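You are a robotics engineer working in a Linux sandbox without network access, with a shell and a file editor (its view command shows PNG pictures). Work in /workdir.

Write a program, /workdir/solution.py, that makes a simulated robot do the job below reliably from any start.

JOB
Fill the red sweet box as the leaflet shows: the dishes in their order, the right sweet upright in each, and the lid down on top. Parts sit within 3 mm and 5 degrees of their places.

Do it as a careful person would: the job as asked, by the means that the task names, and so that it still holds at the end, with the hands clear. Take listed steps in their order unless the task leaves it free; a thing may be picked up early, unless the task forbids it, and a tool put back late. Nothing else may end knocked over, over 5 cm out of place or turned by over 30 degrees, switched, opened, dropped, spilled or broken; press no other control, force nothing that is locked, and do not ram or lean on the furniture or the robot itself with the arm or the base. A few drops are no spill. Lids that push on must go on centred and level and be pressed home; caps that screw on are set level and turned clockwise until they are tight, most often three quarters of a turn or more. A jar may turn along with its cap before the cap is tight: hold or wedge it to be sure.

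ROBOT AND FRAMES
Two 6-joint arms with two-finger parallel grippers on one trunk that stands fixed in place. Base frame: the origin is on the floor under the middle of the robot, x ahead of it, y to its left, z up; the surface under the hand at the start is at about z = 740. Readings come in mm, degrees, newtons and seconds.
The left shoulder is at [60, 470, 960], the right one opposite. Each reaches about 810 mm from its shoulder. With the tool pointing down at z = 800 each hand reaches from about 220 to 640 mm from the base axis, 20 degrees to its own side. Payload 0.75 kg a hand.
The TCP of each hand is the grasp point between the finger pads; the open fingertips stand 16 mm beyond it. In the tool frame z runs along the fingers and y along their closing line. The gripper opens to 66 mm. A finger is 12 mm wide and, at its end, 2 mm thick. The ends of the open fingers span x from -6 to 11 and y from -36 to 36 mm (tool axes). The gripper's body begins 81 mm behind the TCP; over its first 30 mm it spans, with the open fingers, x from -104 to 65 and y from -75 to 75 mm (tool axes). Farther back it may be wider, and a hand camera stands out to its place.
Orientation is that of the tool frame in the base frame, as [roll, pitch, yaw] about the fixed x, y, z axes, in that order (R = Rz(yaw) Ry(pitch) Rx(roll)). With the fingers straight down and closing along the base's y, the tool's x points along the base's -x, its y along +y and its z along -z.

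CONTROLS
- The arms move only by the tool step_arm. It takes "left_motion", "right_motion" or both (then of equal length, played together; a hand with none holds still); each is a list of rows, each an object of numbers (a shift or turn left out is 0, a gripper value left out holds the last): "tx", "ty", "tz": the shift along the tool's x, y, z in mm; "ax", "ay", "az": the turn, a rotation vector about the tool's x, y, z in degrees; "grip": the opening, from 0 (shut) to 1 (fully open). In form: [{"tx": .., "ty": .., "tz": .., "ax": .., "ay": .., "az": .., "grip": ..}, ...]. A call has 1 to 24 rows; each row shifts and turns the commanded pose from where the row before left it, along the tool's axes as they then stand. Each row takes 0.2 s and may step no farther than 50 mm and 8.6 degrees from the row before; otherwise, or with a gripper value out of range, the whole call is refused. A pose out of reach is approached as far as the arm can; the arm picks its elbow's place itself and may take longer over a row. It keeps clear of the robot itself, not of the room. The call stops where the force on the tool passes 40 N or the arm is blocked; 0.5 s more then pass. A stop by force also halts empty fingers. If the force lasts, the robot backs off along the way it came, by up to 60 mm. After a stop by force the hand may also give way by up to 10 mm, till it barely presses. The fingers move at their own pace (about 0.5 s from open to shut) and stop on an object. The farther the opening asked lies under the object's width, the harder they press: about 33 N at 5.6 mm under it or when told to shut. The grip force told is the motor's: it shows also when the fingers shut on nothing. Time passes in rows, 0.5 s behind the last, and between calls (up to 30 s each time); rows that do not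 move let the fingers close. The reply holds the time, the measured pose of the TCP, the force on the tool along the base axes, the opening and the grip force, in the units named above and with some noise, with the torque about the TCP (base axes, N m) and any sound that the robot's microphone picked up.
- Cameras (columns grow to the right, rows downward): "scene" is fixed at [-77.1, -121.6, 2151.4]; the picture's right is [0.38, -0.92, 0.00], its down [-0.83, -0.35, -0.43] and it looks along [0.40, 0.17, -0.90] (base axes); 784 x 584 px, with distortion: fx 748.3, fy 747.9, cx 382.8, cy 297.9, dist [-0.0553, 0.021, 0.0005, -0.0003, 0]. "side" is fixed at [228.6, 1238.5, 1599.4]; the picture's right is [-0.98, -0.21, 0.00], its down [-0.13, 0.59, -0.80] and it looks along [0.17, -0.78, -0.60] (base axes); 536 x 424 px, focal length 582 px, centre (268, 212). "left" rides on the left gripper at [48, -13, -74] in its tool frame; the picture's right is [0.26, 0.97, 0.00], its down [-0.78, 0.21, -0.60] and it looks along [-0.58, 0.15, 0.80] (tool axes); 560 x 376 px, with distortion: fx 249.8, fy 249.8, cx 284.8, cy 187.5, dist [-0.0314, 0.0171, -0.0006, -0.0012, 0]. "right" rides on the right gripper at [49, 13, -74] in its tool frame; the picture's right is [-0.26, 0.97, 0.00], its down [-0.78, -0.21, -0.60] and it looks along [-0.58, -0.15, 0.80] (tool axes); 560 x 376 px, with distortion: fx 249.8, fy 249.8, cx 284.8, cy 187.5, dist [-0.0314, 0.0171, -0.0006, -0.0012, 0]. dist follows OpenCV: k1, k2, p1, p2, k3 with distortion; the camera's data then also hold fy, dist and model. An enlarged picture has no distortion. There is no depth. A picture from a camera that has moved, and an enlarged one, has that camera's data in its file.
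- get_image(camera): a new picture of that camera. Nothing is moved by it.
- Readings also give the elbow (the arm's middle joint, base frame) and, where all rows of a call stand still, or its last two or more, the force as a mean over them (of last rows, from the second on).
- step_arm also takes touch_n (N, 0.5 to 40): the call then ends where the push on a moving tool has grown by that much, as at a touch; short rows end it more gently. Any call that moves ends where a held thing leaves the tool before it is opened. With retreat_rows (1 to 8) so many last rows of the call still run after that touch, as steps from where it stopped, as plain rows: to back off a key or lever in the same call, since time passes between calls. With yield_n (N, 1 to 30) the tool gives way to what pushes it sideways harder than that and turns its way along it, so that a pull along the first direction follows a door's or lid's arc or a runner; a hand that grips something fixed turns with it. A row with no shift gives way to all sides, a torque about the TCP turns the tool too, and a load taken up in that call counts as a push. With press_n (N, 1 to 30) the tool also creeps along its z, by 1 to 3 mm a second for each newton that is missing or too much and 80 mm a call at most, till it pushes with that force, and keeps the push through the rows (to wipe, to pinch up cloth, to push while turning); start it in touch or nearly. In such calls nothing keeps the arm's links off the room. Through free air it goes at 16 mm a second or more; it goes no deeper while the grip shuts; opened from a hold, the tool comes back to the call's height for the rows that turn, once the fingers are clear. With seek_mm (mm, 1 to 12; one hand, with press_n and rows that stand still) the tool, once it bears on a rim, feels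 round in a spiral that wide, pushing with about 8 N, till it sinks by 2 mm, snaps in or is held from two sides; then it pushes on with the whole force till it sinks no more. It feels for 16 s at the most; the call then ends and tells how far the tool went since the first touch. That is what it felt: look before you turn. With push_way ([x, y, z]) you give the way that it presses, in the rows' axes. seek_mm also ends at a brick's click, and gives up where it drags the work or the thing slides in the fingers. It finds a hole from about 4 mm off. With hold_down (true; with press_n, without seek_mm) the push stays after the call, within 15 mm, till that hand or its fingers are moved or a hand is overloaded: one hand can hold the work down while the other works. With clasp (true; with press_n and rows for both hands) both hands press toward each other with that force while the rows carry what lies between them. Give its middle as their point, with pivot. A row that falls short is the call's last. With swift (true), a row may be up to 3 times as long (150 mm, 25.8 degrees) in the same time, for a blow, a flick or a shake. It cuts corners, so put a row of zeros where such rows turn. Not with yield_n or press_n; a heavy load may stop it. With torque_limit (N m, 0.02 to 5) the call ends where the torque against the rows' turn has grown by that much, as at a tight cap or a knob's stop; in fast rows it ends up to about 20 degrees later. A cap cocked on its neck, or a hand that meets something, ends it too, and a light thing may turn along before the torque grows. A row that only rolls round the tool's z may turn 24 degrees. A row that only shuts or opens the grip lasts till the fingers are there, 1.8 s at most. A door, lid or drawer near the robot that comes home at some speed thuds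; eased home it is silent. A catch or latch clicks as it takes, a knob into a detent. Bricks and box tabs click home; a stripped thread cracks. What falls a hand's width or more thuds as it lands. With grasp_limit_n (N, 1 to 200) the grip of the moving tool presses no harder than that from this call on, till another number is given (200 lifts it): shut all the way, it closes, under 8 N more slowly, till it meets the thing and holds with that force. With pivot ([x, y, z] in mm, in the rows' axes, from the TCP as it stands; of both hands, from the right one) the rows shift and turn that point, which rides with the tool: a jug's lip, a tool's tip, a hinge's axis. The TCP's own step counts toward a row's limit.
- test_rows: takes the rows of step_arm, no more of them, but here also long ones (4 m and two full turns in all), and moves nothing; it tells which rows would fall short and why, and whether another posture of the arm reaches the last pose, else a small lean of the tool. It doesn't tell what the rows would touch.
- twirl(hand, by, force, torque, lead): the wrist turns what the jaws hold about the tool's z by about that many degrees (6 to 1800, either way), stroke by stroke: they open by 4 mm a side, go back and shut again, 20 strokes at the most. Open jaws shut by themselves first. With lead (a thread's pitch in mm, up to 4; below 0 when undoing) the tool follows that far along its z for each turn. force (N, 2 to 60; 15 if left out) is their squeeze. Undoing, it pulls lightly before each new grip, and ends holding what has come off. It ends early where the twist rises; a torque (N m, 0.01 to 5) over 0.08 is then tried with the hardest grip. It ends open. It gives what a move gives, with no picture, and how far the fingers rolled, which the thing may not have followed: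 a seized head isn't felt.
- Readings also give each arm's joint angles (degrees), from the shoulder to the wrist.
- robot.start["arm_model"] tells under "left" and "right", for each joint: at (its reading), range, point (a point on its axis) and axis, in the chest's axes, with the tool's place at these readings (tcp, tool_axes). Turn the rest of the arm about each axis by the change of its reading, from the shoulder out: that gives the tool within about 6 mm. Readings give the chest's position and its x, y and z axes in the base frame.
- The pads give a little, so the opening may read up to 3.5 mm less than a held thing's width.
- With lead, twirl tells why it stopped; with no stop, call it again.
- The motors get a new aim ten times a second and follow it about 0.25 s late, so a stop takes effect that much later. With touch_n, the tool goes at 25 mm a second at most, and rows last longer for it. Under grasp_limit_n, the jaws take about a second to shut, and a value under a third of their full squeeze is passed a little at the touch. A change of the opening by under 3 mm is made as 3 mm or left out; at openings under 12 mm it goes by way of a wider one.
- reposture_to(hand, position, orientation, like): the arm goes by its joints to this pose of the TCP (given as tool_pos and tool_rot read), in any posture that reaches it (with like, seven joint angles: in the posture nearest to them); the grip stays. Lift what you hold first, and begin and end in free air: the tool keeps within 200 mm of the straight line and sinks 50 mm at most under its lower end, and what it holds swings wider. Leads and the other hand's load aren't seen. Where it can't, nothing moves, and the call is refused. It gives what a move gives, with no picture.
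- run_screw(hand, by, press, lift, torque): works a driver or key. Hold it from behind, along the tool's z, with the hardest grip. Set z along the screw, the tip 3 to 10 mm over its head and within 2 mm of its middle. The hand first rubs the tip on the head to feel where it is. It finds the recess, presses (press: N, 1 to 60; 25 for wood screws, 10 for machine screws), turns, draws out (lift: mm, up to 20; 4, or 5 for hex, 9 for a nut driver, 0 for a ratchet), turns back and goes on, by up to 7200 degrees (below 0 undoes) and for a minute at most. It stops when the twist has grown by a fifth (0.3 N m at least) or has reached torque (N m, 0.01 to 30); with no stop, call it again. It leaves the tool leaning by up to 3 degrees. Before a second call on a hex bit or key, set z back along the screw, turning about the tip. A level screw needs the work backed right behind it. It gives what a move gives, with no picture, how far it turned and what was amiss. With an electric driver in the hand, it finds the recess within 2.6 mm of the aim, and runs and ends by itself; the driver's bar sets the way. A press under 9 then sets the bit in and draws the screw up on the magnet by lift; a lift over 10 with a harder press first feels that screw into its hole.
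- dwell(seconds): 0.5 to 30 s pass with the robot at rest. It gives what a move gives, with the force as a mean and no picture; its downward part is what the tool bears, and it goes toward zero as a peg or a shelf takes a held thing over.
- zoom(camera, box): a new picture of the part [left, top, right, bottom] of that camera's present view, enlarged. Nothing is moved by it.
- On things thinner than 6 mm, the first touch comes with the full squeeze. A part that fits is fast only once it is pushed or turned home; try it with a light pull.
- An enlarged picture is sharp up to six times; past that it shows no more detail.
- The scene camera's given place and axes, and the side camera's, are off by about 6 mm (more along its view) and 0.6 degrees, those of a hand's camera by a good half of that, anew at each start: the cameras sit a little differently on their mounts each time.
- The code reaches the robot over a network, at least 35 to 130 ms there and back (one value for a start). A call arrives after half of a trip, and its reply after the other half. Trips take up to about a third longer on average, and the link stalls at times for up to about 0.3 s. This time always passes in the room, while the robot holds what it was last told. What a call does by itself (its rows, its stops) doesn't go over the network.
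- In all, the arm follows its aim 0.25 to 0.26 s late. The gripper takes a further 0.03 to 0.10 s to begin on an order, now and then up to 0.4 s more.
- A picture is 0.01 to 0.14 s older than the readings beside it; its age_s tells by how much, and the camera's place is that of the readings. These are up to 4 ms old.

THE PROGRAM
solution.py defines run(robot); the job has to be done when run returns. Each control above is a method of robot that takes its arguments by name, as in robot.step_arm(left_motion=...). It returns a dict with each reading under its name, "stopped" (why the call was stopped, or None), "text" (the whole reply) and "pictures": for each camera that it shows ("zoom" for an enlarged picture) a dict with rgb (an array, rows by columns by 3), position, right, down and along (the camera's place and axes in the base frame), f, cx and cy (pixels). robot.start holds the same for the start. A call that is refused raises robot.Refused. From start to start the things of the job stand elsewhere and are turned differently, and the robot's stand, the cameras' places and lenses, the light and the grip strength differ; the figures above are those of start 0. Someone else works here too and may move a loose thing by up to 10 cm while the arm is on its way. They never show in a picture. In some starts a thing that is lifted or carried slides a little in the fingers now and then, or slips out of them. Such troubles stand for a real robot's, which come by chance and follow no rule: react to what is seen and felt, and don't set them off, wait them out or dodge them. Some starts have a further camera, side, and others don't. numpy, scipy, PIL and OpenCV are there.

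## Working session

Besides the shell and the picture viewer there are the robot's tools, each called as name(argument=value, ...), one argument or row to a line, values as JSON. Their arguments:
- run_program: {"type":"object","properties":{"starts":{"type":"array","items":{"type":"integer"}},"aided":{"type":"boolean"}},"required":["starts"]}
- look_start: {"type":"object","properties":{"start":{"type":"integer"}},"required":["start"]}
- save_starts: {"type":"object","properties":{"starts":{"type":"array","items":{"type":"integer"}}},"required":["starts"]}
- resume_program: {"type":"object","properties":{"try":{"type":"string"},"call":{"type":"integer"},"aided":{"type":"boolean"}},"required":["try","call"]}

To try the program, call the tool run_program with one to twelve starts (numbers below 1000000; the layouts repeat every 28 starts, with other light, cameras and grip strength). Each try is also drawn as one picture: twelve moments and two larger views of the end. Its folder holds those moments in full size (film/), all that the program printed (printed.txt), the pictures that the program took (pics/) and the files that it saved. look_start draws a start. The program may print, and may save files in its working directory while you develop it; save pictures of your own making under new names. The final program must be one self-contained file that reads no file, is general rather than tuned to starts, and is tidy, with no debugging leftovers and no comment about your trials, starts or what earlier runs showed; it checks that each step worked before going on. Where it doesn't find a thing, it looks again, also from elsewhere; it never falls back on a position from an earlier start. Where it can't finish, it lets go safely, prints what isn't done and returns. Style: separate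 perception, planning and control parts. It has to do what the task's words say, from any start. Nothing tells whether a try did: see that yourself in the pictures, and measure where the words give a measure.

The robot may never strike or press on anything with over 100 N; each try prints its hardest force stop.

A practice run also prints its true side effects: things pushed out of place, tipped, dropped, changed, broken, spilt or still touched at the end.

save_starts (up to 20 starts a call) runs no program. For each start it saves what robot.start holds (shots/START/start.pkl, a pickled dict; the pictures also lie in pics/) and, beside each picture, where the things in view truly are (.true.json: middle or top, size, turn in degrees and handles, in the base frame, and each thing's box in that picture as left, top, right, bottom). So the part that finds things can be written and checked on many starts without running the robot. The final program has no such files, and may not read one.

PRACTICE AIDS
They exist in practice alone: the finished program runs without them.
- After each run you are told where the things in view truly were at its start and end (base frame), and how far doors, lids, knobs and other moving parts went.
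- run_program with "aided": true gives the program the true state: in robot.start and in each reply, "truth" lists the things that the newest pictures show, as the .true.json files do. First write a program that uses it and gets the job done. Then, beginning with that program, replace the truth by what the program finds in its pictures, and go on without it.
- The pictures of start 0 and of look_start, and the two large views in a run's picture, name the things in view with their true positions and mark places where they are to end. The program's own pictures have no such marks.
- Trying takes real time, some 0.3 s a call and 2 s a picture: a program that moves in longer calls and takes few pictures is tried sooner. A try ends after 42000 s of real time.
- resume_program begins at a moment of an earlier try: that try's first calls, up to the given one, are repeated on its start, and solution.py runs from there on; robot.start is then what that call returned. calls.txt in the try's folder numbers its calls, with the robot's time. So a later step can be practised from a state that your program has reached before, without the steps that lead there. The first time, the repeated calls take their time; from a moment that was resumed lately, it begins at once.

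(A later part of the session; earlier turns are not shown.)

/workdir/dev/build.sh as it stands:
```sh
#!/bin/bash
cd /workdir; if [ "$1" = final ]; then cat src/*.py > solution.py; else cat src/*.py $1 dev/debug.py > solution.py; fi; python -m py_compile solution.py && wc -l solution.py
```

```bash
cd /workdir && cat src/i_skills.py src/j_job.py dev/debug.py; cat dev/lg.sh dev/ed.py
```

```text
# ======================================================================================
# Control: picking, placing and sliding, each checked by the hand's camera
# ======================================================================================

PARKED = {hand: backward(pose(heading(angle) * 280 + UP * 40, about(2, angle) @ DOWNWARD))
          for hand, angle in zip(HANDS, (-82, 82))}
ASIDE = {"left": 5.0, "right": 12.0}
LOOKING_HEIGHT = 52.0


def backed_off(tool, distance):
    return tool @ pose((0, 0, -distance))


class Skills:
    def __init__(self, robot):
        self.world = World()
        self.world.read(robot.start)
        self.eyes = Eyes(robot, self.world)
        self.planner = Planner(self.world)
        self.arms = {hand: Arm(robot, self.world, hand) for hand in HANDS}

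    def park(self, hands=HANDS[::-1]):
        for hand in hands:
            if np.abs(self.world.joints(hand) - PARKED[hand]).max() > 6:
                self.arms[hand].follow(self.planner.path(hand, PARKED[hand]), 40)

    def travel(self, hand, tool, opening=None):
        self.park([other for other in HANDS if other != hand])
        joints = np.clip(self.world.joints_within_reach(hand, tool), JOINT_LOW - 6, JOINT_HIGH + 4)
        pace = 28 if self.world.children(hand) else 40
        self.arms[hand].follow(self.planner.path(hand, joints), pace, opening)

    def survey(self):
        """Looks the table over from above. A hand that holds something stays over the table."""
        self.park([hand for hand in HANDS if not self.world.children(hand)])
        wanted = list(SHAPES)
        for hand in HANDS:
            if self.world.children(hand):
                self.arms[hand].follow(self.planner.path(hand, np.r_[ASIDE[hand], self.world.joints(hand)[1:]]), 28)
                wanted = ["box"]
        self.eyes.survey(wanted)

    def tour(self, name):
        """Looks for a thing with the hands' cameras, piece by piece of the table."""
        for area in patches(3, 6):
            spot = np.array([area[:2].mean(), area[2:].mean(), TABLE_Z])
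            hand = HANDS[int(spot[1] < 0)]
            if name not in self.world.things and not self.world.children(hand):
                self.travel(hand, self.viewpoint(hand, spot, 0, 0, 190), FULL_OPENING)
                self.eyes.discover([name], [(self.eyes.look(hand), area)])

    def viewpoint(self, hand, spot, roll, tilt, distance):
        outward = (spot - SHOULDER[hand]) * (1, 1, 0)
        angle = np.degrees(np.arctan2(outward[1], outward[0])) + roll
        return grip_at(spot, angle, tilt, 0) @ pose((0.25 * distance, 0, -distance))

    def calibrate(self, hand):
        """Learns the arm's errors from views of the known things in varied postures."""
        spots = sorted((self.world.place(name)[:3, 3] for name in self.world.children(None)
                        if name in ("box", "lid") + FANS),
                       key=lambda spot: abs(norm((spot - SHOULDER[hand])[:2]) - 520))
        spots = [spot for spot in spots[:3] if norm((spot - SHOULDER[hand])[:2]) < 700] or spots[:1]
        postures = ((0, 0), (-70, 0), (-130, 30), (70, 0), (130, 30))
        for (roll, tilt), spot in zip(postures, itertools.cycle(spots)):
            self.travel(hand, self.viewpoint(hand, spot, roll, tilt, 150), FULL_OPENING)
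            if roll in (0, 70):
                self.eyes.look_at_fingers(hand)
            self.eyes.look(hand)

    def require(self, hand, name):
        if not self.eyes.look(hand, name).seen(name) and not self.eyes.look_closely(hand, name).seen(name):
            self.world.forget(name)
            raise Setback(f"{name} is not where it was")

    def circle_round(self, hand, name):
        """Goes round a thing and gives enlarged pictures of it from three sides."""
        rolls = (-100, 0, 100)[::1 if self.world.joints(hand)[5] > 0 else -1]
        for roll in rolls:
            spot = self.world.place(name)[:3, 3] + UP * SHAPES[name].top
            self.travel(hand, self.viewpoint(hand, spot, roll, abs(roll) / 8, 80), FULL_OPENING)
            self.eyes.look(hand, name)
            yield self.eyes.look_closely(hand, name)

    def examine(self, name):
        """Finds how a thing rests that may lean on another one or lie on its side."""
        world, merits, seen = self.world, 0, False
        axes = np.vstack([world.place(name)[:3, 2], sphere_points(150)])
        for shot in self.circle_round(self.planner.nearer_hand(name), name):
            seen |= shot.seen(name)
            if name in SWEETS:
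                merits = merits + shot.axis_merits(name, axes)
        if not seen:
            world.forget(name)
            raise Setback(f"{name} is not where it was")
        if name in SWEETS:
            world.note_axis(name, axes, merits)
        world.examined.add(name)

    def reach_for(self, move):
        """Brings the open fingers round the thing."""
        world, arm, name = self.world, self.arms[move.hand], move.name
        planned = world.place(name) @ move.grip
        top = apply(world.place(name), SHAPES[name].faces)[..., 2].max() + 1
        if world.parents[name] == "box":
            top = max(top, TABLE_Z + BOX_FLOOR + FAN_DISH.top)
        above = (top + 9 - apply(planned, (0, 0, 16))[2]) / -planned[2, 2]
        self.travel(move.hand, backed_off(planned, above + 45), FULL_OPENING)
        for distance, opening in ((above, self.planner.approach_opening(name)), (0, None)):
            self.require(move.hand, name)
            tool = world.place(name) @ move.grip
            if norm(twist_between(planned, tool)) > 14:
                raise Setback(f"{name} has moved")
            if not distance:
                arm.settle(backed_off(tool, above), 2.5)
            arm.settle(backed_off(tool, distance), 4.0 if distance else 1.2, opening)
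        if arm.miss(tool) > 3:
            world.nudge(name, 4)
            raise Setback(f"the fingers do not get round {name}")

    def pick(self, move):
        world, arm, name = self.world, self.arms[move.hand], move.name
        self.reach_for(move)
        arm.grip(0, grasp_limit_n=handling(name).force)
        if not self.is_gripped(move.hand, name):
            opening = arm.opening
            arm.grip(self.planner.approach_opening(name), grasp_limit_n=200)
            world.nudge(name, 4)
            raise Setback(f"the fingers shut to {opening} mm on {name}")
        stray = twist_between(pose(), world.place(name, move.hand) @ move.grip) * (1, 0, 1, 0, 1, 0)
        world.put(name, move.hand, twisted(pose(), stray) @ inverse(move.grip), (0.3,) * 6)
        world.nudge(name, 1.0)

    def is_gripped(self, hand, name):
        width = handling(name).width
        return max(width - 8, 1.0) < self.arms[hand].opening < width + 3

    def check_hold(self, hand, name, *landmarks):
        """Sees how the thing sits in the fingers, and that the landmarks are in their places."""
        if not self.is_gripped(hand, name):
            raise Setback(f"{name} has slipped out of the fingers")
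        self.world.nudge(name, 0.5)
        shot = self.eyes.look(hand, name, *landmarks)
        for landmark in landmarks:
            if landmark in shot.scores and not shot.seen(landmark):
                self.world.forget(landmark)
                raise Setback(f"{landmark} is not where it was")
        if name not in SWEETS and not shot.seen(name):
            self.world.nudge(name, 6)
            shot.study(name, alone=True)

    def place(self, hand, name, goal):
        """Carries the held thing to the goal and sets it down there."""
        world, arm, how = self.world, self.arms[hand], handling(name)
        far = norm((self.planner.pose_of(goal) - world.place(name))[:3, 3]) > 8
        if far:
            foot = world.place(name)[2, 3] - SHAPES[name].waist - TABLE_Z
            arm.line(shifted(arm.tool, UP * max(15, LOOKING_HEIGHT - foot)))
        self.check_hold(hand, name)
        landing = self.landing(hand, name, goal)

        def tool(height):
            return shifted(self.planner.pose_of(landing), UP * height) @ world.place(hand, name)

        if far:
            self.travel(hand, tool(LOOKING_HEIGHT))
            world.nudge("box", 0.5)
            self.check_hold(hand, name, *["box"] * bool(goal.parent))
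            landing = self.landing(hand, name, goal, arm.tool)
            arm.settle(tool(LOOKING_HEIGHT - 15), 3.0)
        for _ in range(3):
            for _ in range(4 if goal.parent else 0):
                arm.settle(tool(how.hover), how.tolerance)
                self.check_hold(hand, name)
                if arm.miss(tool(how.hover)) < how.tolerance + 1:
                    break
            arm.settle(tool(how.hover), how.tolerance if goal.parent else 3.0)
            if not how.hover:
                break
            arm.line(tool(0), pace=5, learn=False)
            self.check_hold(hand, name)
            if goal.parent is None or arm.tool[2, 3] - tool(0)[2, 3] < 3:
                break
        self.let_go(hand, name)
        self.require(hand, name)
        if goal.parent:
            self.eyes.look_closely(hand, name)

    def landing(self, hand, name, goal, near=None):
        landing = self.planner.landing(hand, name, goal, near)
        if landing is None:
            raise Setback(f"{name} cannot be set down as it is held")
        return landing

    def let_go(self, hand, name):
        world, arm = self.world, self.arms[hand]
        if tilt_of(world.place(name)) > 20:
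            world.examined.discard(name)
        world.settle(name, world.place(name), 2.0)
        arm.grip(max(handling(name).release, arm.opening + 4), grasp_limit_n=200)
        for other in ("box", DISH_OF.get(name)):
            if world.parents[name] == "box" and other in world.things:
                world.loosen(other, (0.5, 0.5, 0, 0, 0, 0.4))
        self.withdraw(hand)

    def withdraw(self, hand):
        arm = self.arms[hand]
        arm.line(shifted(arm.tool, UP * 30))
        arm.line(backed_off(arm.tool, 40), opening=FULL_OPENING)

    def slide_box(self, move, shift):
        world, arm = self.world, self.arms[move.hand]
        self.reach_for(move)
        arm.grip(0, grasp_limit_n=200)
        start = arm.tool
        try:
            arm.line(shifted(start, shift + UP), pace=8, learn=False)
        finally:
            arm.grip(handling(move.name).release)
            slid = shifted(world.place("box"), (arm.tool[:3, 3] - start[:3, 3]) * (1, 1, 0))
            world.put("box", None, slid, (5, 5, 0.15, 0.1, 0.1, 3))
        self.withdraw(move.hand)
        self.require(move.hand, "box")


# ======================================================================================
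# The job
# ======================================================================================

MOST_TRIES = 14


class Job(Skills):
    def __init__(self, robot):
        super().__init__(robot)
        self.tries, self.placings = collections.Counter(), collections.Counter()
        self.accepted = set()

    def first_slot(self):
        """The green dish's slot: where it sits, or else that on the near left."""
        for slot in range(6) if "green" in self.world.children("box") else ():
            if norm(twist_between(slot_pose(slot), self.world.place("green", "box"))) < 10:
                return slot
        return round((yaw_of(self.world.place("box")) - 30) / 60)

    def goal(self, name):
        if name in SWEETS:
            dish = DISH_OF[name]
            spot = self.goal(dish).local[:3, 3]
            if dish in self.world.things:
                spot[:2] += np.clip(self.world.place(dish, "box")[:2, 3] - spot[:2], -1, 1) / 2
            return Goal("box", pose(spot + UP * (DISH_FLOOR + SHAPES[name].waist)))
        if name in FANS:
            return Goal("box", slot_pose(self.first_slot() + FANS.index(name)))
        return Goal("box", pose(UP * (BOX_FLANGE if name == "lid" else BOX_FLOOR)))

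    def offset(self, name):
        place = inverse(self.goal(name).local) @ self.world.place(name, "box")
        return np.r_[place[:3, 3], tilt_of(place), wrap(yaw_of(place), SHAPES[name].symmetry or 1e-6)]

    def is_done(self, name):
        if name not in self.world.children("box"):
            return False
        x, y, z, tilt, yaw = self.offset(name)
        if name in SWEETS:
            slack = 2.3 if name in self.accepted else min(1.1 + 0.25 * self.placings[name], 2.6)
            return np.hypot(x, y) < slack and z < 4 and tilt < 15
        return np.hypot(x, y) < 2.4 and z < 1.8 and tilt < 3 and abs(yaw) < 4

    def accept(self, name):
        """Notes that a thing is in its place, where a dish can only sit flat between the ribs."""
        self.accepted.add(name)
        if name not in SWEETS:
            place = self.world.place(name, "box")
            seat = pose(self.goal(name).local[:3, 3], about(2, yaw_of(place) - self.offset(name)[4]))
            self.world.pin(name, seat, (0.6, 0.6, 0.1, 0.1, 0.1, 0.8))

    def find(self, name):
        for look in (self.survey, self.survey, functools.partial(self.tour, name)):
            if name not in self.world.things:
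                look()
        if name not in self.world.things:
            raise Setback(f"{name} is nowhere to be seen")

    def unload(self, hand, name, wanted):
        """Sets down what the hand still holds: in its place if that is wanted and within reach."""
        goals = itertools.chain([self.goal(name)] if wanted else [], self.planner.stopovers(name, [hand], 6))
        for goal in goals:
            if self.planner.landing(hand, name, goal):
                return self.place(hand, name, goal)
        raise Setback(f"there is no place for {name}")

    def draw_box(self):
        shift, gain = self.planner.box_shift("left", 510)
        span = norm((self.world.place("box")[:3, 3] - SHOULDER["left"])[:2])
        if span > 540 and (gain > 60 or span - gain < 530):
            move = self.planner.box_handle(shift)
            if move.name:
                self.slide_box(move, shift)

    def choose_move(self, name):
        if name in SWEETS and tilt_of(self.world.place(name)) > TOPPLED:
            return self.planner.righting_move(name)
        move = self.planner.next_move(name, self.goal(name))
        if move.cost > 9:
            clearing = self.planner.clearing_move(name, self.goal(name), move.cost - 1)
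            move = clearing if clearing.name else move
        return move

    def step(self, name):
        self.recover()
        self.find("box")
        for hand in HANDS:
            for held in self.world.children(hand):
                return self.unload(hand, held, held == name)
        if name not in self.world.children("box"):
            self.park()
            if not self.eyes.all_in_place():
                self.survey()
        self.find(name)
        if self.world.rests_unsurely(name):
            self.examine(name)
        if self.undone()[:1] != [name]:
            return
        if name != "lid":
            self.draw_box()
        move = self.choose_move(name)
        if move.name is None:
            raise Setback(f"there is no way to move {name}")
        self.pick(move)
        self.placings[name] += bool(move.goal.parent)
        self.place(move.hand, move.name, move.goal)

    def recover(self):
        """Lifts the hands clear, and finds out whether they still hold what they held."""
        for hand, arm in self.arms.items():
            for name in self.world.children(hand):
                arm.grip(0)
                if not self.is_gripped(hand, name):
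                    self.world.forget(name)
            if arm.tool[2, 3] < TABLE_Z + 70:
                arm.line(shifted(arm.tool, UP * (TABLE_Z + 85 - arm.tool[2, 3])))

    def undone(self):
        done = [name for name in STEPS if self.is_done(name)]
        self.accepted &= set(done)
        for name in done:
            if name not in self.accepted:
                self.accept(name)
        return [name for name in STEPS if name not in done]

    def do(self):
        self.survey()
        for hand in HANDS[::-1]:
            self.calibrate(hand)
        while self.undone() and self.tries[self.undone()[0]] < MOST_TRIES:
            name = self.undone()[0]
            try:
                self.step(name)
            except Setback as setback:
                print(setback)
                self.planner.mishaps += [arm.tool for arm in self.arms.values() if arm.tool[2, 3] < TABLE_Z + 100]
            self.tries[name] += 1
        self.park()
        print("Not done:", self.undone())


def run(robot):
    Job(robot).do()


# ---------------------------------------------------------------- development harness
import pickle, time, traceback
np.set_printoptions(precision=1, suppress=True, linewidth=200)
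_D = dict(n=0, t=0, calls=[], truth={}, job=None, last=None, ncall=0)
_LOG = open('log.txt', 'w')
def log(*a): print(f"{_D['t']:6.1f} c{_D['ncall']}", *a, file=_LOG, flush=True)
_KEY={'lacquer sweet box':'box','sweet box lid':'lid','small mooncake':'mooncake','green tea cake':'tea','red foil sweet':'foil','long sweet board':'board'}
class _Robot:
    def __init__(s, r): s.r = r; s.start = r.start; s.Refused = r.Refused; _D['last'] = {k: v for k, v in r.start.items() if k not in ('pictures', 'arm_model')}
    def __getattr__(s, name):
        def call(**k):
            r = getattr(s.r, name)(**k); _D['ncall'] += 1
            for t in r.get('truth') or (): _D['truth'][_KEY.get(t['name'], t['name'].split()[0])] = t
            if 'left_tool_pos' in r:
                _D['t'] = r['t']; _D['last'] = {a: b for a, b in r.items() if a not in ('pictures', 'truth')}
                extra = [l for l in r['text'].split('\n') if not l.startswith(('t:', 'left_', 'right_', 'chest', 'left joints allow', 'right joints allow')) and l.strip()]
                if extra: log('   !!', ' | '.join(extra)[:200])
            return r
        return call
def _wrap(cls, name, before=None, after=None):
    f = getattr(cls, name)
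    def g(self, *a, **k):
        if before: before(self, *a, **k)
        r = f(self, *a, **k)
        if after: after(self, r, *a, **k)
        return r
    setattr(cls, name, g)
def _shot(self, shot, camera, points=None):
    _D['n'] += 1; shot.n = f"p{_D['n']:03d}"; v = shot.view
    cv2.imwrite(shot.n + '.jpg', v.rgb[:, :, ::-1], [cv2.IMWRITE_JPEG_QUALITY, 96, cv2.IMWRITE_JPEG_SAMPLING_FACTOR, cv2.IMWRITE_JPEG_SAMPLING_FACTOR_444])
    shot.meta = dict(camera=camera, f=v.f, cx=v.centre[0], cy=v.centre[1], position=v.told_pose[:3, 3], right=v.told_pose[:3, 0], down=v.told_pose[:3, 1], along=v.told_pose[:3, 2], read=_D['last'], truth=dict(_D['truth']), before=_dump(self.world))
    pickle.dump(shot.meta, open(shot.n + '.pkl', 'wb'))
def _dump(w): return dict(nodes={k: dict(vars(n)) for k, n in w.nodes.items()}, parents=dict(w.parents), spans=dict(w.spans), cov=w.cov.astype(np.float32), openings=dict(w.openings))
def _studied(self, r, *a, **k):
    if not hasattr(self, 'n'): return
    self.meta['after'] = {k: self.world.place(k, self.camera) for k in self.world.things + list(HANDS)}; self.meta['scores'] = dict(self.scores)
    pickle.dump(self.meta, open(self.n + '.pkl', 'wb'))
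    if self.scores and self.hand: log('   ', self.n, self.camera[0], ' '.join(f'{k}{int(100 * v)}' for k, v in self.scores.items()))
_wrap(Eyes, 'shoot', after=_shot); _wrap(Shot, 'study', after=_studied); _wrap(Shot, 'study_fingers', after=_studied)
def _follow0(self, path, pace, *a, **k): self._q0 = self.world.joints(self.hand); self._lag0 = self.lag.values.copy(); self._aim0 = self.aim
def _follow(self, r, path, pace, *a, **k): _D['calls'].append(dict(hand=self.hand, q0=self._q0, want=np.array(path[-1]), q=self.world.joints(self.hand), aim=self.aim, aim0=self._aim0, lag=self._lag0, pace=pace, t=_D['t']))
_wrap(Arm, 'follow', _follow0, _follow)
_wrap(Arm, 'line', after=lambda s, r, tool, *a, **k: log('      line z', round(tool[2, 3] - 740, 1), 'miss', twist_between(tool, s.tool), 'F', _D['last'][s.hand + '_ft_force']))
_wrap(Arm, 'grip', after=lambda s, r, o, **k: log('   grip', round(o, 1), k, '->', s.opening, _D['last'][s.hand + '_gripper_force']))
def _tilt(g): return int(round(np.degrees(np.arcsin(g[2, 0]))))
def _pick0(s, move): name = move.name; s._grip = move.grip; log('PICK', name, move.hand, 'tilt', _tilt(move.grip), 'cost', round(move.cost, 1), 'to', move.goal.parent or move.goal.local[:2, 3], 'at', s.world.place(name)[:3, 3], 'lean', round(tilt_of(s.world.place(name))), 'TRUE', _D['truth'].get(name, {}).get('centre'), _D['truth'].get(name, {}).get('tilt'))
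_wrap(Skills, 'pick', _pick0)
_wrap(Skills, 'check_hold', after=lambda s, r, hand, name, *a: log('   held', name, 'vs plan', twist_between(inverse(s._grip), s.world.place(name, hand)), 'open', s.world.openings[hand]))
def _true(name):
    T = _D['truth']
    if name not in T or 'box' not in T: return ''
    b, t = T['box'], T[name]; d = about(2, -b['yaw']) @ (np.array(t['centre']) - b['centre'])
    return f"TRUE r={norm(d[:2]):.1f} a={wrap(np.degrees(np.arctan2(d[1], d[0])) - 30, 60):.1f} foot={t['foot_top_z']} tilt={t['tilt']} yaw={wrap(t['yaw'] - b['yaw'], 60):.0f}"
_wrap(Skills, 'place', after=lambda s, r, hand, name, goal: log('PLACED', name, (s.offset(name), _true(name)) if goal.parent else twist_between(goal.local, s.world.place(name))))
_wrap(Skills, 'slide_box', lambda s, m, sh: log('SLIDE', m.name, m.hand, sh, s.world.place('box')[:3, 3], round(yaw_of(s.world.place('box')), 1)), lambda s, r, *a: log('SLID', s.world.place('box')[:3, 3], round(yaw_of(s.world.place('box')), 1)))
_wrap(Skills, 'survey', after=lambda s, r, *a, **k: log('SURVEY', f"p{_D['n']:03d}", 'missing', [k for k in SHAPES if k not in s.world.things]))
_wrap(World, 'note_axis', after=lambda s, r, name, axes, m: log('AXIS', name, 'rest', round(m[0], 1), 'up', round(m[axes[:, 2] > .74].max(), 1), 'toppled', round(m[axes[:, 2] < .74].max(), 1), 'best', round(np.degrees(np.arccos(axes[m.argmax(), 2].clip(-1, 1)))), '->', round(tilt_of(s.place(name))), 'TRUE', _D['truth'].get(name, {}).get('tilt')))
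_wrap(Setback, '__init__', lambda s, m: log('SETBACK', m))
_wrap(Skills, '__init__', lambda s, r: _D.update(job=s))
_run = run
def run(robot):
    t0 = time.time()
    try: _run(_Robot(robot)); _D['job'].eyes.look_closely('scene', 'box')
    except Exception: log(traceback.format_exc()); print(traceback.format_exc()[-600:])
    log('END real', round(time.time() - t0), 'cpu', round(time.process_time())); pickle.dump(_D['calls'], open('moves.pkl', 'wb'))
#!/bin/bash
# lg.sh run [from to]: summary, or all lines within a time window
f=$(ls -d /workdir/runs/$1* | head -1)/log.txt
if [ -z "$2" ]; then grep -E "PICK|AXIS|PLACED|SLID|SURVEY|SETBACK|END|!!|Error|File" $f; else awk -v a=$2 -v b=$3 '$1+0>=a && $1+0<=b' $f; fi | sed -E "s/array//; s/ +/ /g; s/\.0([],])/\1/g; s/[()']//g" | uniq -f2 | cut -c1-200
import glob
def sub(mod,a,b,n=1):
    f=glob.glob(f'/workdir/src/{mod}_*.py')[0]; s=open(f).read()
    assert s.count(a)==n,(mod,a[:60],s.count(a)); open(f,'w').write(s.replace(a,b))
def between(mod,a,b,new):
    f=glob.glob(f'/workdir/src/{mod}_*.py')[0]; s=open(f).read()
    assert s.count(a)==1,(mod,a[:60],s.count(a)); i=s.index(a); j=s.index(b,i+1) if b else len(s); open(f,'w').write(s[:i]+new+s[j:])
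```

```bash
cd /workdir && dev/build.sh
```

```text
2175 solution.py
```

run_program(
  starts=[0,3,5,7,14,19],
  aided=true,
)

```text
start 0: the program ran to its end; ended at 1656 s after 1240 calls; force stops 7, the hardest at 44 N; side effects: none; picture: runs/013_start0/film.png
truly, at the start (base frame, mm): lacquer sweet box middle [552.0, 136.0, 748.0], turned -84.0 degrees; white centre dish middle [386.0, 155.0, 753.0], turned -59.0 degrees; pink fan dish middle [475.0, 516.0, 753.0], turned -106.0 degrees; yellow fan dish middle [383.0, 319.0, 753.0], turned 118.0 degrees; green fan dish middle [557.0, 375.0, 753.0], turned -84.0 degrees; blue fan dish middle [372.0, 483.0, 753.0], turned -75.0 degrees; orange fan dish middle [477.0, 367.0, 753.0], turned -88.0 degrees; purple fan dish middle [669.0, 501.0, 753.0], turned 17.0 degrees; small mooncake middle [657.0, -70.0, 749.0], turned 71.0 degrees; green tea cake middle [292.0, 331.0, 749.0], turned -47.0 degrees; taro cake middle [379.0, -366.0, 755.0], turned 97.0 degrees; red foil sweet middle [329.0, 72.0, 754.0], turned -114.0 degrees; sesame ball middle [417.0, -18.0, 753.0], turned -68.0 degrees; almond cake middle [504.0, -55.0, 748.0], turned -47.0 degrees; peach bun middle [332.0, -96.0, 757.0], turned 156.0 degrees; sweet box lid middle [599.0, -239.0, 770.0], turned 10.0 degrees
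truly, at the end (base frame, mm): lacquer sweet box middle [493.0, 188.0, 748.0], turned -85.0 degrees; white centre dish middle [493.0, 187.0, 758.0], turned -24.0 degrees; pink fan dish middle [555.0, 193.0, 758.0], turned -85.0 degrees; yellow fan dish middle [519.0, 243.0, 758.0], turned -25.0 degrees; green fan dish middle [458.0, 238.0, 758.0], turned 35.0 degrees; blue fan dish middle [431.0, 183.0, 758.0], turned 95.0 degrees; orange fan dish middle [467.0, 131.0, 758.0], turned 154.0 degrees; purple fan dish middle [529.0, 137.0, 758.0], turned -145.0 degrees; small mooncake middle [429.0, 182.0, 758.0], turned 100.0 degrees; green tea cake middle [554.0, 193.0, 758.0], turned -34.0 degrees; taro cake middle [519.0, 244.0, 758.0], turned -175.0 degrees; red foil sweet middle [457.0, 237.0, 759.0], turned 138.0 degrees; sesame ball middle [486.0, 195.0, 762.0], turned -100.0 degrees; almond cake middle [468.0, 131.0, 757.0], turned 35.0 degrees; peach bun middle [528.0, 136.0, 763.0], turned 178.0 degrees; sweet box lid middle [437.0, 6.0, 790.0], turned 73.0 degrees
blue is not where it was
the right arm stopped in row 6 (right hand): the held thing left the tool; the commanded pose is now the measured one
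the right arm stopped in row 5 (right hand): the force on the tool passed its limit at 40 N (the readings are from after the stop); the commanded pose is now the measured one
the right arm stopped in row 5 (right hand): the force on the tool passed its limit at 44 N (the readings are from after the stop); the commanded pose is now the measured one
the right arm stopped in row 6 (right hand): the force on the tool passed its limit at 40 N (the readings are from after the stop); the commanded pose is now the measured one
the right arm stopped in row 6 (right hand): the force on the tool passed its limit at 42 N (the readings are from after the stop); the commanded pose is now the measured one
the right arm stopped in row 6 (right hand): the force on the tool passed its limit at 40 N (the readings are from after the stop); the commanded pose is now the measured one
the right arm stopped in row 2 (right hand): the force on the tool passed its limit at 40 N (the readings are from after the stop); the commanded pose is now the measured one
the right arm stopped in row 6 (right hand): the held thing left the tool; the commanded pose is now the measured one
the left wrist is at the end of its range
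the left arm stopped in row 1 (left hand): the force on the tool passed its limit at 41 N (the readings are from after the stop); the commanded pose is now the measured one
the left arm stopped in row 7 (left hand): the held thing left the tool; the commanded pose is now the measured one
mooncake is nowhere to be seen
the fingers do not get round mooncake
the fingers do not get round mooncake
the fingers do not get round mooncake
mooncake has moved
the fingers do not get round mooncake
the fingers do not get round mooncake
there is no way to move mooncake
Not done: ['mooncake', 'sesame', 'lid']

start 3: the program ran to its end; ended at 1543 s after 1357 calls; force stops 0; side effects: sb white is still touched; picture: runs/013_start3/film.png
truly, at the start (base frame, mm): lacquer sweet box middle [576.0, 109.0, 748.0], turned -86.0 degrees; white centre dish middle [379.0, 190.0, 753.0], turned -90.0 degrees; pink fan dish middle [513.0, 470.0, 753.0], turned -93.0 degrees; yellow fan dish middle [430.0, 285.0, 753.0], turned -177.0 degrees; green fan dish middle [720.0, 347.0, 753.0], turned -34.0 degrees; blue fan dish middle [399.0, 382.0, 753.0], turned 91.0 degrees; orange fan dish middle [585.0, 311.0, 753.0], turned -93.0 degrees; purple fan dish middle [630.0, 535.0, 753.0], turned 120.0 degrees; small mooncake middle [432.0, -25.0, 755.0], turned 64.0 degrees; green tea cake middle [354.0, -10.0, 749.0], turned -82.0 degrees; taro cake middle [401.0, -354.0, 752.0], turned 36.0 degrees; red foil sweet middle [398.0, 60.0, 756.0], turned -178.0 degrees; sesame ball middle [427.0, -270.0, 759.0], turned -157.0 degrees; almond cake middle [476.0, -390.0, 748.0], turned 12.0 degrees; peach bun middle [363.0, -64.0, 757.0], turned 100.0 degrees; sweet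 box lid middle [612.0, -232.0, 770.0], turned -90.0 degrees
truly, at the end (base frame, mm): lacquer sweet box middle [517.0, 238.0, 748.0], turned -87.0 degrees; white centre dish middle [114.0, 193.0, 979.0], turned 98.0 degrees; pink fan dish middle [580.0, 240.0, 758.0], turned -87.0 degrees; yellow fan dish middle [546.0, 293.0, 758.0], turned -27.0 degrees; green fan dish middle [484.0, 292.0, 758.0], turned 33.0 degrees; blue fan dish middle [454.0, 236.0, 758.0], turned 92.0 degrees; orange fan dish middle [489.0, 182.0, 758.0], turned 153.0 degrees; purple fan dish middle [551.0, 186.0, 758.0], turned -147.0 degrees; small mooncake middle [112.0, 203.0, 977.0], turned -136.0 degrees; green tea cake middle [354.0, -10.0, 749.0], turned -82.0 degrees; taro cake middle [401.0, -354.0, 752.0], turned 36.0 degrees; red foil sweet middle [398.0, 60.0, 756.0], turned -178.0 degrees; sesame ball middle [427.0, -270.0, 759.0], turned -157.0 degrees; almond cake middle [476.0, -390.0, 748.0], turned 12.0 degrees; peach bun middle [363.0, -64.0, 757.0], turned 100.0 degrees; sweet box lid middle [612.0, -232.0, 770.0], turned -90.0 degrees
mooncake is not where it was
mooncake is nowhere to be seen
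white is nowhere to be seen
white is nowhere to be seen
white is nowhere to be seen
white is nowhere to be seen
white is nowhere to be seen
white is nowhere to be seen
white is nowhere to be seen
white is nowhere to be seen
white is nowhere to be seen
white is nowhere to be seen
white is nowhere to be seen
white is nowhere to be seen
white is nowhere to be seen
Not done: ['white', 'mooncake', 'taro', 'tea', 'sesame', 'foil', 'peach', 'almond', 'lid']

start 5: the program ran to its end; ended at 516 s after 540 calls; force stops 0; side effects: none; picture: runs/013_start5/film.png
truly, at the start (base frame, mm): lacquer sweet box middle [502.0, 217.0, 748.0], turned -79.0 degrees; white centre dish middle [319.0, 270.0, 753.0], turned -72.0 degrees; pink fan dish middle [418.0, 531.0, 753.0], turned -70.0 degrees; yellow fan dish middle [348.0, 385.0, 753.0], turned -88.0 degrees; green fan dish middle [582.0, 498.0, 753.0], turned -4.0 degrees; blue fan dish middle [281.0, 538.0, 753.0], turned 58.0 degrees; orange fan dish middle [477.0, 408.0, 753.0], turned -97.0 degrees; purple fan dish middle [466.0, 695.0, 753.0], turned -64.0 degrees; small mooncake middle [576.0, 67.0, 749.0], turned 44.0 degrees; green tea cake middle [344.0, 95.0, 755.0], turned -162.0 degrees; taro cake middle [549.0, -311.0, 749.0], turned 23.0 degrees; red foil sweet middle [352.0, 170.0, 756.0], turned 16.0 degrees; sesame ball middle [349.0, -156.0, 753.0], turned -71.0 degrees; almond cake middle [358.0, -31.0, 754.0], turned 168.0 degrees; peach bun middle [344.0, 40.0, 760.0], turned -174.0 degrees; sweet box lid middle [538.0, -100.0, 770.0], turned -78.0 degrees
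truly, at the end (base frame, mm): lacquer sweet box middle [503.0, 217.0, 748.0], turned -79.0 degrees; white centre dish middle [478.0, 229.0, 784.0], turned 38.0 degrees; pink fan dish middle [565.0, 228.0, 758.0], turned -79.0 degrees; yellow fan dish middle [524.0, 276.0, 758.0], turned -19.0 degrees; green fan dish middle [463.0, 264.0, 758.0], turned 41.0 degrees; blue fan dish middle [441.0, 205.0, 758.0], turned 101.0 degrees; orange fan dish middle [483.0, 157.0, 758.0], turned 161.0 degrees; purple fan dish middle [545.0, 170.0, 758.0], turned -139.0 degrees; small mooncake middle [480.0, 225.0, 784.0], turned 172.0 degrees; green tea cake middle [344.0, 95.0, 755.0], turned -162.0 degrees; taro cake middle [549.0, -311.0, 749.0], turned 23.0 degrees; red foil sweet middle [352.0, 170.0, 756.0], turned 16.0 degrees; sesame ball middle [349.0, -156.0, 753.0], turned -71.0 degrees; almond cake middle [358.0, -31.0, 754.0], turned 168.0 degrees; peach bun middle [344.0, 40.0, 760.0], turned -174.0 degrees; sweet box lid middle [538.0, -100.0, 770.0], turned -78.0 degrees
mooncake is not where it was
mooncake is not where it was
white is not where it was
white is not where it was
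white is not where it was
there is no way to move white
there is no way to move white
there is no way to move white
there is no way to move white
there is no way to move white
there is no way to move white
there is no way to move white
there is no way to move white
there is no way to move white
there is no way to move white
Not done: ['white', 'mooncake', 'taro', 'tea', 'sesame', 'foil', 'peach', 'almond', 'lid']

start 7: the program ran to its end; ended at 1270 s after 1246 calls; force stops 0; side effects: sb sesame sweet is still touched; picture: runs/013_start7/film.png
truly, at the start (base frame, mm): lacquer sweet box middle [567.0, 136.0, 748.0], turned -85.0 degrees; white centre dish middle [397.0, 194.0, 753.0], turned -85.0 degrees; pink fan dish middle [480.0, 561.0, 753.0], turned -104.0 degrees; yellow fan dish middle [360.0, 299.0, 753.0], turned -83.0 degrees; green fan dish middle [606.0, 407.0, 753.0], turned 157.0 degrees; blue fan dish middle [355.0, 465.0, 753.0], turned -70.0 degrees; orange fan dish middle [469.0, 329.0, 753.0], turned -80.0 degrees; purple fan dish middle [676.0, 533.0, 753.0], turned 3.0 degrees; small mooncake middle [456.0, -177.0, 753.0], turned 101.0 degrees; green tea cake middle [441.0, -51.0, 753.0], turned -70.0 degrees; taro cake middle [634.0, -370.0, 749.0], turned 123.0 degrees; red foil sweet middle [353.0, 116.0, 754.0], turned 51.0 degrees; sesame ball middle [405.0, -378.0, 753.0], turned -53.0 degrees; almond cake middle [396.0, -247.0, 754.0], turned -41.0 degrees; peach bun middle [330.0, 12.0, 754.0], turned -146.0 degrees; sweet box lid middle [594.0, -162.0, 770.0], turned -84.0 degrees
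truly, at the end (base frame, mm): lacquer sweet box middle [505.0, 219.0, 748.0], turned -85.0 degrees; white centre dish middle [504.0, 218.0, 758.0], turned -25.0 degrees; pink fan dish middle [567.0, 224.0, 758.0], turned -85.0 degrees; yellow fan dish middle [532.0, 276.0, 758.0], turned -25.0 degrees; green fan dish middle [469.0, 271.0, 758.0], turned 35.0 degrees; blue fan dish middle [442.0, 214.0, 758.0], turned 95.0 degrees; orange fan dish middle [478.0, 163.0, 758.0], turned 155.0 degrees; purple fan dish middle [541.0, 168.0, 758.0], turned -145.0 degrees; small mooncake middle [505.0, 219.0, 758.0], turned 151.0 degrees; green tea cake middle [567.0, 224.0, 758.0], turned -74.0 degrees; taro cake middle [531.0, 275.0, 758.0], turned -150.0 degrees; red foil sweet middle [352.0, 116.0, 754.0], turned 51.0 degrees; sesame ball middle [101.0, -204.0, 986.0], turned 171.0 degrees; almond cake middle [396.0, -247.0, 754.0], turned -41.0 degrees; peach bun middle [330.0, 12.0, 754.0], turned -146.0 degrees; sweet box lid middle [594.0, -161.0, 770.0], turned -85.0 degrees
tea is not where it was
the right wrist is at the end of its range
the right wrist is at the end of its range
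sesame is not where it was
the right wrist is at the end of its range
Not done: ['sesame', 'foil', 'peach', 'almond', 'lid']

start 14: the program ran to its end; ended at 513 s after 417 calls; force stops 0; side effects: none; picture: runs/013_start14/film.png
truly, at the start (base frame, mm): lacquer sweet box middle [501.0, 125.0, 748.0], turned -78.0 degrees; white centre dish middle [289.0, 224.0, 753.0], turned -56.0 degrees; pink fan dish middle [401.0, 440.0, 753.0], turned -149.0 degrees; yellow fan dish middle [279.0, 318.0, 753.0], turned 17.0 degrees; green fan dish middle [528.0, 362.0, 753.0], turned -82.0 degrees; blue fan dish middle [264.0, 557.0, 753.0], turned 179.0 degrees; orange fan dish middle [398.0, 294.0, 753.0], turned -78.0 degrees; purple fan dish middle [565.0, 549.0, 753.0], turned 85.0 degrees; small mooncake middle [324.0, -137.0, 755.0], turned 176.0 degrees; green tea cake middle [317.0, 26.0, 755.0], turned -79.0 degrees; red foil sweet middle [353.0, 151.0, 750.0], turned 45.0 degrees; sesame ball middle [362.0, -329.0, 759.0], turned 143.0 degrees; almond cake middle [319.0, -212.0, 748.0], turned -129.0 degrees; peach bun middle [307.0, -53.0, 760.0], turned 44.0 degrees; sweet box lid middle [547.0, -130.0, 770.0], turned -74.0 degrees; long sweet board middle [342.0, -102.0, 743.0], turned -79.0 degrees
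truly, at the end (base frame, mm): lacquer sweet box middle [480.0, 159.0, 748.0], turned -78.0 degrees; white centre dish middle [455.0, 171.0, 784.0], turned -49.0 degrees; pink fan dish middle [541.0, 172.0, 758.0], turned -78.0 degrees; yellow fan dish middle [501.0, 219.0, 758.0], turned -18.0 degrees; green fan dish middle [438.0, 206.0, 758.0], turned 42.0 degrees; blue fan dish middle [420.0, 146.0, 758.0], turned 102.0 degrees; orange fan dish middle [460.0, 100.0, 758.0], turned 162.0 degrees; purple fan dish middle [521.0, 113.0, 758.0], turned -138.0 degrees; small mooncake middle [448.0, 168.0, 792.0], turned 99.0 degrees; green tea cake middle [317.0, 26.0, 755.0], turned -79.0 degrees; taro cake middle [453.0, -314.0, 749.0], turned 111.0 degrees; red foil sweet middle [353.0, 151.0, 750.0], turned 45.0 degrees; sesame ball middle [362.0, -329.0, 759.0], turned 143.0 degrees; almond cake middle [319.0, -212.0, 748.0], turned -129.0 degrees; peach bun middle [307.0, -53.0, 760.0], turned 44.0 degrees; sweet box lid middle [547.0, -130.0, 770.0], turned -74.0 degrees
mooncake is not where it was
mooncake is nowhere to be seen
white is not where it was
white is not where it was
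there is no way to move white
there is no way to move white
there is no way to move white
there is no way to move white
there is no way to move white
there is no way to move white
there is no way to move white
there is no way to move white
there is no way to move white
there is no way to move white
there is no way to move white
Not done: ['white', 'mooncake', 'taro', 'tea', 'sesame', 'foil', 'peach', 'almond', 'lid']

start 19: the program ran to its end; ended at 1532 s after 1490 calls; force stops 0; side effects: none; picture: runs/013_start19/film.png
truly, at the start (base frame, mm): lacquer sweet box middle [494.0, 75.0, 748.0], turned -85.0 degrees; white centre dish middle [315.0, 156.0, 753.0], turned -82.0 degrees; pink fan dish middle [531.0, 547.0, 753.0], turned -125.0 degrees; yellow fan dish middle [299.0, 262.0, 753.0], turned -116.0 degrees; green fan dish middle [544.0, 281.0, 753.0], turned -84.0 degrees; blue fan dish middle [349.0, 543.0, 753.0], turned 35.0 degrees; orange fan dish middle [450.0, 293.0, 753.0], turned -88.0 degrees; purple fan dish middle [666.0, 368.0, 753.0], turned 1.0 degrees; small mooncake middle [310.0, -219.0, 749.0], turned -53.0 degrees; green tea cake middle [292.0, -74.0, 749.0], turned -91.0 degrees; taro cake middle [475.0, -467.0, 749.0], turned 41.0 degrees; red foil sweet middle [329.0, 88.0, 756.0], turned 12.0 degrees; sesame ball middle [441.0, -111.0, 755.0], turned 95.0 degrees; almond cake middle [450.0, -385.0, 748.0], turned -127.0 degrees; peach bun middle [319.0, 27.0, 760.0], turned 76.0 degrees; sweet box lid middle [536.0, -209.0, 770.0], turned -79.0 degrees
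truly, at the end (base frame, mm): lacquer sweet box middle [474.0, 167.0, 748.0], turned -86.0 degrees; white centre dish middle [474.0, 168.0, 758.0], turned -26.0 degrees; pink fan dish middle [537.0, 171.0, 758.0], turned -86.0 degrees; yellow fan dish middle [501.0, 223.0, 758.0], turned -26.0 degrees; green fan dish middle [439.0, 218.0, 758.0], turned 33.0 degrees; blue fan dish middle [413.0, 163.0, 758.0], turned 94.0 degrees; orange fan dish middle [448.0, 111.0, 758.0], turned 154.0 degrees; purple fan dish middle [510.0, 116.0, 758.0], turned -146.0 degrees; small mooncake middle [473.0, 167.0, 758.0], turned -18.0 degrees; green tea cake middle [536.0, 172.0, 758.0], turned -80.0 degrees; taro cake middle [501.0, 224.0, 758.0], turned 114.0 degrees; red foil sweet middle [440.0, 219.0, 759.0], turned 41.0 degrees; sesame ball middle [412.0, 163.0, 762.0], turned 44.0 degrees; almond cake middle [448.0, 111.0, 757.0], turned -55.0 degrees; peach bun middle [510.0, 116.0, 763.0], turned 95.0 degrees; sweet box lid middle [475.0, 168.0, 779.0], turned -26.0 degrees
box is not where it was
foil is not where it was
the left arm stopped in row 3 (left hand): the held thing left the tool; the commanded pose is now the measured one
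there is no way to move blue
there is no way to move blue
there is no way to move blue
there is no way to move blue
there is no way to move blue
there is no way to move blue
there is no way to move blue
there is no way to move blue
there is no way to move blue
there is no way to move blue
there is no way to move blue
there is no way to move blue
there is no way to move blue
Not done: ['blue']
```

```bash
cd /workdir; dev/lg.sh 013_start5 | head -60; cat dev/show.py dev/crop.py
```

```text
 6.8 c21 SURVEY p016 missing []
 83.2 c71 SURVEY p052 missing []
 83.2 c71 PICK white left tilt 0 cost 0.5 to box at [316.6 271.6 740. ] lean 0 TRUE [319, 270, 753] 0
 108.7 c92 PLACED white [ 0. , 0.1, -0.5, 0.1, 0.2], TRUE r=0.0 a=-30.0 foot=[745, 771] tilt=0 yaw=0
 112.5 c111 SURVEY p078 missing []
 112.5 c111 PICK green left tilt 0 cost 0.5 to box at [581.7 499.4 740. ] lean 0 TRUE [582, 498, 753] 0
 140.8 c132 PLACED green [-0. , -0.7, 0.4, 0.8, 0.1], TRUE r=62.4 a=0.1 foot=[745, 771] tilt=0 yaw=0
 144.4 c151 SURVEY p104 missing []
 144.4 c151 PICK yellow left tilt 0 cost 0.7 to box at [347.8 386.7 740. ] lean 0 TRUE [348, 385, 753] 0
 171.4 c172 PLACED yellow [ 1.2, 0.8, -0. , 0.2, -0. ], TRUE r=62.6 a=-0.6 foot=[745, 771] tilt=0 yaw=0
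 176.1 c191 SURVEY p130 missing []
 176.1 c191 PICK pink left tilt 0 cost 1.0 to box at [417.9 532.8 740. ] lean 0 TRUE [418, 531, 753] 0
 209.0 c218 PLACED pink [ 1.1, 0.9, -0.3, 0.3, 0. ], TRUE r=63.0 a=-0.9 foot=[745, 771] tilt=0 yaw=0
 213.2 c237 SURVEY p156 missing []
 213.2 c237 PICK purple left tilt 0 cost 0.6 to box at [466.6 697.3 740. ] lean 0 TRUE [466, 695, 753] 0
 244.6 c258 PLACED purple [-0.7, 0.8, -0.2, 0.2, -0. ], TRUE r=63.0 a=0.8 foot=[745, 771] tilt=0 yaw=0
 248.8 c277 SURVEY p182 missing []
 248.8 c277 PICK orange left tilt 0 cost 0.4 to box at [477.1 410.1 740. ] lean 0 TRUE [477, 408, 753] 0
 277.2 c297 PLACED orange [-0.9, 0.5, -0.1, 0.1, -0.1], TRUE r=63.2 a=0.6 foot=[745, 771] tilt=0 yaw=0
 281.2 c316 SURVEY p208 missing []
 281.2 c316 PICK blue left tilt 12 cost 1.1 to box at [280.6 540.5 740. ] lean 0 TRUE [281, 538, 753] 0
 318.1 c345 PLACED blue [ 0.6, 0.9, -0. , 0.1, 0. ], TRUE r=63.2 a=-0.0 foot=[745, 771] tilt=0 yaw=0
 324.9 c365 SURVEY p234 missing []
 342.8 c374 AXIS mooncake rest 39.7 up 39.7 toppled 32.4 best 0 -> 0 TRUE 0
 342.8 c374 PICK mooncake left tilt 20 cost 4.3 to box at [574.7 68.4 749.5] lean 0 TRUE [576, 67, 749] 0
 379.3 c400 SETBACK mooncake is not where it was
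 386.3 c420 SURVEY p265 missing []
 407.3 c429 SETBACK mooncake is not where it was
 419.0 c438 SETBACK white is not where it was
 423.4 c457 SURVEY p295 missing [white]
 423.4 c473 SURVEY p311 missing []
 452.7 c482 SETBACK white is not where it was
 458.3 c501 SURVEY p335 missing []
 479.8 c510 SETBACK white is not where it was
 484.1 c529 SURVEY p359 missing []
 505.0 c538 SETBACK there is no way to move white
 515.7 c540 END real 709 cpu 102
# usage: show.py run cols scale n1 n2 ... [raw]
from lib import *
a=sys.argv[1:]; raw='raw' in a; a=[x for x in a if x!='raw']
ims=[]
for n in a[3:]:
    run=a[0]
    if '/' in n: run,n=a[0]+'_start'+n.split('/')[0],n.split('/')[1]
    s=shot_of(run,n); im=canvas(s.view,float(a[2])) if raw else overlay(s,s.meta.get('after'),scale=float(a[2]))
    cv2.putText(im,'p'+n,(4,14),0,.5,(0,255,0),1); ims.append(im)
c=int(a[1]); h=max(i.shape[0] for i in ims); w=max(i.shape[1] for i in ims)
M=np.zeros((h*-(-len(ims)//c),w*c,3),np.uint8)
for i,im in enumerate(ims): M[i//c*h:i//c*h+im.shape[0],i%c*w:i%c*w+im.shape[1]]=im
cv2.imwrite('/workdir/dev/m1.png',M)
# crop.py run cols size n:name ... [raw] [fit]
from lib import *
a=sys.argv[1:]; raw='raw' in a; fit='fit' in a; a=[x for x in a if x not in('raw','fit')]; W=int(a[2]); ims=[]
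for x in a[3:]:
    n,k=x.split(':'); s=shot_of(a[0]+'_start'+n.split('/')[0],n.split('/')[1]) if '/' in n else shot_of(a[0],n); A={n:p for n,p in s.meta['after'].items() if n in SHAPES} if 'after' in s.meta else s.places(); sh=SHAPES[k]
    if k not in A: A[k]=s.world.place(k,s.camera)
    e=s.edges(k,A[k],s.blockers(A)); sc=s.meta.get('scores',{}).get(k,0)
    if fit: f=Fit(s.view,e,A[k],np.eye(6)*2); A[k]=f.place; sc=f.score
    uv=np.clip(s.view.pixels(apply(A[k],sh.faces.reshape(-1,3))),0,s.view.size); c=(uv.min(0)+uv.max(0))/2; z=W/(np.ptp(uv,axis=0).max()*(1.5 if k in SWEETS else 1.12))
    M=np.array([[z,0,W/2-z*c[0]],[0,z,W/2-z*c[1]]]); im=cv2.warpAffine(canvas(s.view,1),M,(W,W),flags=cv2.INTER_CUBIC)
    if not raw and len(e):
        for u,v in s.view.pixels(apply(A[k],e.middles))*z+M[:,2]: cv2.circle(im,(int(u*8),int(v*8)),12,(255,0,0) if k in('yellow','orange','white','almond','box','lid') else (0,255,255),-1,cv2.LINE_AA,3)
    cv2.putText(im,f'{x} {sc:.2f}',(4,14),0,.5,(0,255,0),1); ims.append(im)
c=int(a[1]); M=np.zeros((W*-(-len(ims)//c),W*c,3),np.uint8)
for i,im in enumerate(ims): M[i//c*W:i//c*W+W,i%c*W:i%c*W+W]=im
cv2.imwrite('/workdir/dev/m1.png',M)
```

```bash
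cd /workdir && dev/lg.sh 013_start5 342 381; cat dev/lib.py
```

```text
 342.8 c373 p239 l box67 lid83 purple63 orange72 blue77 white71 board68 mooncake68 peach53 almond43 sesame90
 342.8 c374 p240 l mooncake74
 342.8 c374 AXIS mooncake rest 39.7 up 39.7 toppled 32.4 best 0 -> 0 TRUE 0
 342.8 c374 PICK mooncake left tilt 20 cost 4.3 to box at [574.7 68.4 749.5] lean 0 TRUE [576, 67, 749] 0
 352.9 c377 p241 l box70 lid76 purple74 orange71 pink73 blue68 yellow60 white60 mooncake62
 355.3 c378 line z 43.2 miss [ 2.8 -2.4 5.2 -0.6 -0.6 0.2] F [-5.4, 3.2, 0.2]
 356.3 c379 line z 43.2 miss [ 1.6 -0.4 4.2 0.1 -0.3 -0.1] F [-2.3, 0.5, -0.2]
 356.3 c380 p242 l box70 lid74 purple74 orange63 mooncake62
 357.9 c381 line z 24.5 miss [-0.9 -1.3 -0.1 0.1 -0.2 -0.2] F [-5, 3.4, -0.1]
 358.7 c382 line z 24.5 miss [ 0.1 -0.6 3.4 0. 0.2 -0.2] F [-6.5, 3.7, 1]
 359.9 c383 line z 24.5 miss [ 2.1 -0.7 1.8 -0.3 -0.3 0.3] F [3.6, -2.1, -0.9]
 360.8 c384 line z 24.5 miss [ 1. -0.3 0.1 -0.2 -0.2 -0.1] F [4.7, -2.5, -0.4]
 363.4 c385 grip 0 {grasp_limit_n: 3.0} -> 27.9 6.6
 365.4 c386 line z 76.7 miss [ 0.1 0.5 -1.7 0.3 0.3 -0.1] F [0.4, 0.3, -2]
 365.4 c387 p243 l box71 lid80 purple81 orange67 white58 mooncake56
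 365.4 c387 held mooncake vs plan [ 0.3 -0.2 0.9 -0.1 -2. -0. ] open 28.5
 368.1 c389 p244 l box64 purple74 pink64 orange74 yellow83 blue75 green67 white82 board69 mooncake60 foil65 tea83
 368.1 c389 held mooncake vs plan [ 0.1 -0.2 1. -0.1 -2.2 -0. ] open 28.5
 369.9 c390 line z 72.9 miss [-1.3 0.4 0.2 0. 0.1 0.1] F [-1.6, 1.3, 0.3]
 371.7 c391 line z 35.9 miss [-1.1 -0.3 -0.2 -0. 0.1 -0.2] F [-2.2, 0.7, 1.2]
 372.6 c392 line z 35.9 miss [-0.6 0.4 -0.3 0.1 0.1 0.2] F [-0.9, 0.2, -0.3]
 373.4 c393 line z 35.9 miss [ 0. -0.6 0.1 -0.2 -0. 0.3] F [-1.2, 0, 0.3]
 373.4 c394 p245 l box62 purple75 pink69 orange75 yellow72 blue75 green64 white75 mooncake53 foil80
 373.4 c394 held mooncake vs plan [-0. -0.3 1.3 -0.1 -2. -0. ] open 28.5
 374.5 c395 line z 36.2 miss [-0.1 0.4 -0.4 0.2 -0.1 -0. ] F [0.6, -0.3, -0.5]
 375.8 c396 grip 37.2 {grasp_limit_n: 200} -> 35.1 0.1
 377.4 c397 line z 66.6 miss [-0.1 -0. 0.4 -0.2 -0.2 -0.2] F [1.2, 0.7, -1.9]
 379.3 c398 line z 103.9 miss [-0.6 -0.9 0.5 0. -0.2 -0.1] F [3.4, -1.8, -2.2]
 379.3 c399 p246 l box47 pink64 yellow49 purple68 green41 orange69 blue66 white15 board67 mooncake27 foil69 tea75
 379.3 c400 p247 l box37 pink68 white22 mooncake29
 379.3 c400 SETBACK mooncake is not where it was
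import glob, pickle, json, sys, time
sys.path.insert(0,'/workdir/dev'); from mont import mont
for _f in sorted(glob.glob('/workdir/src/*.py')): exec(compile(open(_f).read(),_f,'exec'))
np.set_printoptions(precision=2, suppress=True, linewidth=200)
KEY={'lacquer sweet box':'box','sweet box lid':'lid','small mooncake':'mooncake','green tea cake':'tea','red foil sweet':'foil','long sweet board':'board'}
def key(n): return KEY.get(n,n.split()[0])
def truth(s):
    T={}
    for f in glob.glob(f'/workdir/shots/{s}/pics/*.true.json'):
        for t in json.load(open(f))['things']: T[key(t['name'])]=t
    return T
def start(s): return pickle.load(open(f'/workdir/shots/{s}/start.pkl','rb'))
def load(f):
    d=pickle.load(open(f+'.pkl','rb')); d['rgb']=cv2.imread(f+'.png')[:,:,::-1].copy(); return d
def canvas(view,s=2): return cv2.resize((255*(view.rgb[:,:,::-1]/255.)**.75).astype(np.uint8),None,fx=s,fy=s,interpolation=cv2.INTER_CUBIC)
def draw(view,C,s=2,im=None,col=(255,255,0),text=None):
    if im is None: im=canvas(view,s)
    uv=(view.pixels(C)+.5)*s-.5
    for u,v in uv: cv2.circle(im,(int(u*8),int(v*8)),11,col,-1,cv2.LINE_AA,3)
    if text and len(uv): cv2.putText(im,text,tuple(int(a) for a in uv.mean(0)),0,.45,col,1,cv2.LINE_AA)
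    return im
def shot_of(run, n):
    f=sorted(glob.glob(f'/workdir/runs/{run}*'))[0]+f'/p{int(n):03d}'
    d=pickle.load(open(f+'.pkl','rb')); d['rgb']=cv2.imread(f+'.jpg')[:,:,::-1].copy()
    w=World(); b=d['before']; w.nodes={}
    for k,v in b['nodes'].items():
        n=Linkage() if 'weights' in v else Rigid(None); vars(n).update(v); w.nodes[k]=n
    w.parents=dict(b['parents']); w.spans=dict(b['spans']); w.cov=b['cov'].astype(float); w.openings=dict(b['openings'])
    for k,v in b.get('extra',{}).items(): setattr(w,k,v)
    s=Shot(w,d['camera'],View(d)); s.meta=d
    return s
def overlay(s, places=None, names=None, scale=2):
    places=places or {k:s.world.place(k,s.camera) for k in s.world.things}
    places={k:p for k,p in places.items() if k in SHAPES}
    bl=s.blockers(places); im=canvas(s.view,scale)
    for k,p in places.items():
        if names and k not in names: continue
        e=s.edges(k,p,bl)
        if len(e): draw(s.view,apply(p,e.middles),scale,im,(0,255,0) if k=='box' else (255,255,0))
    return im
```

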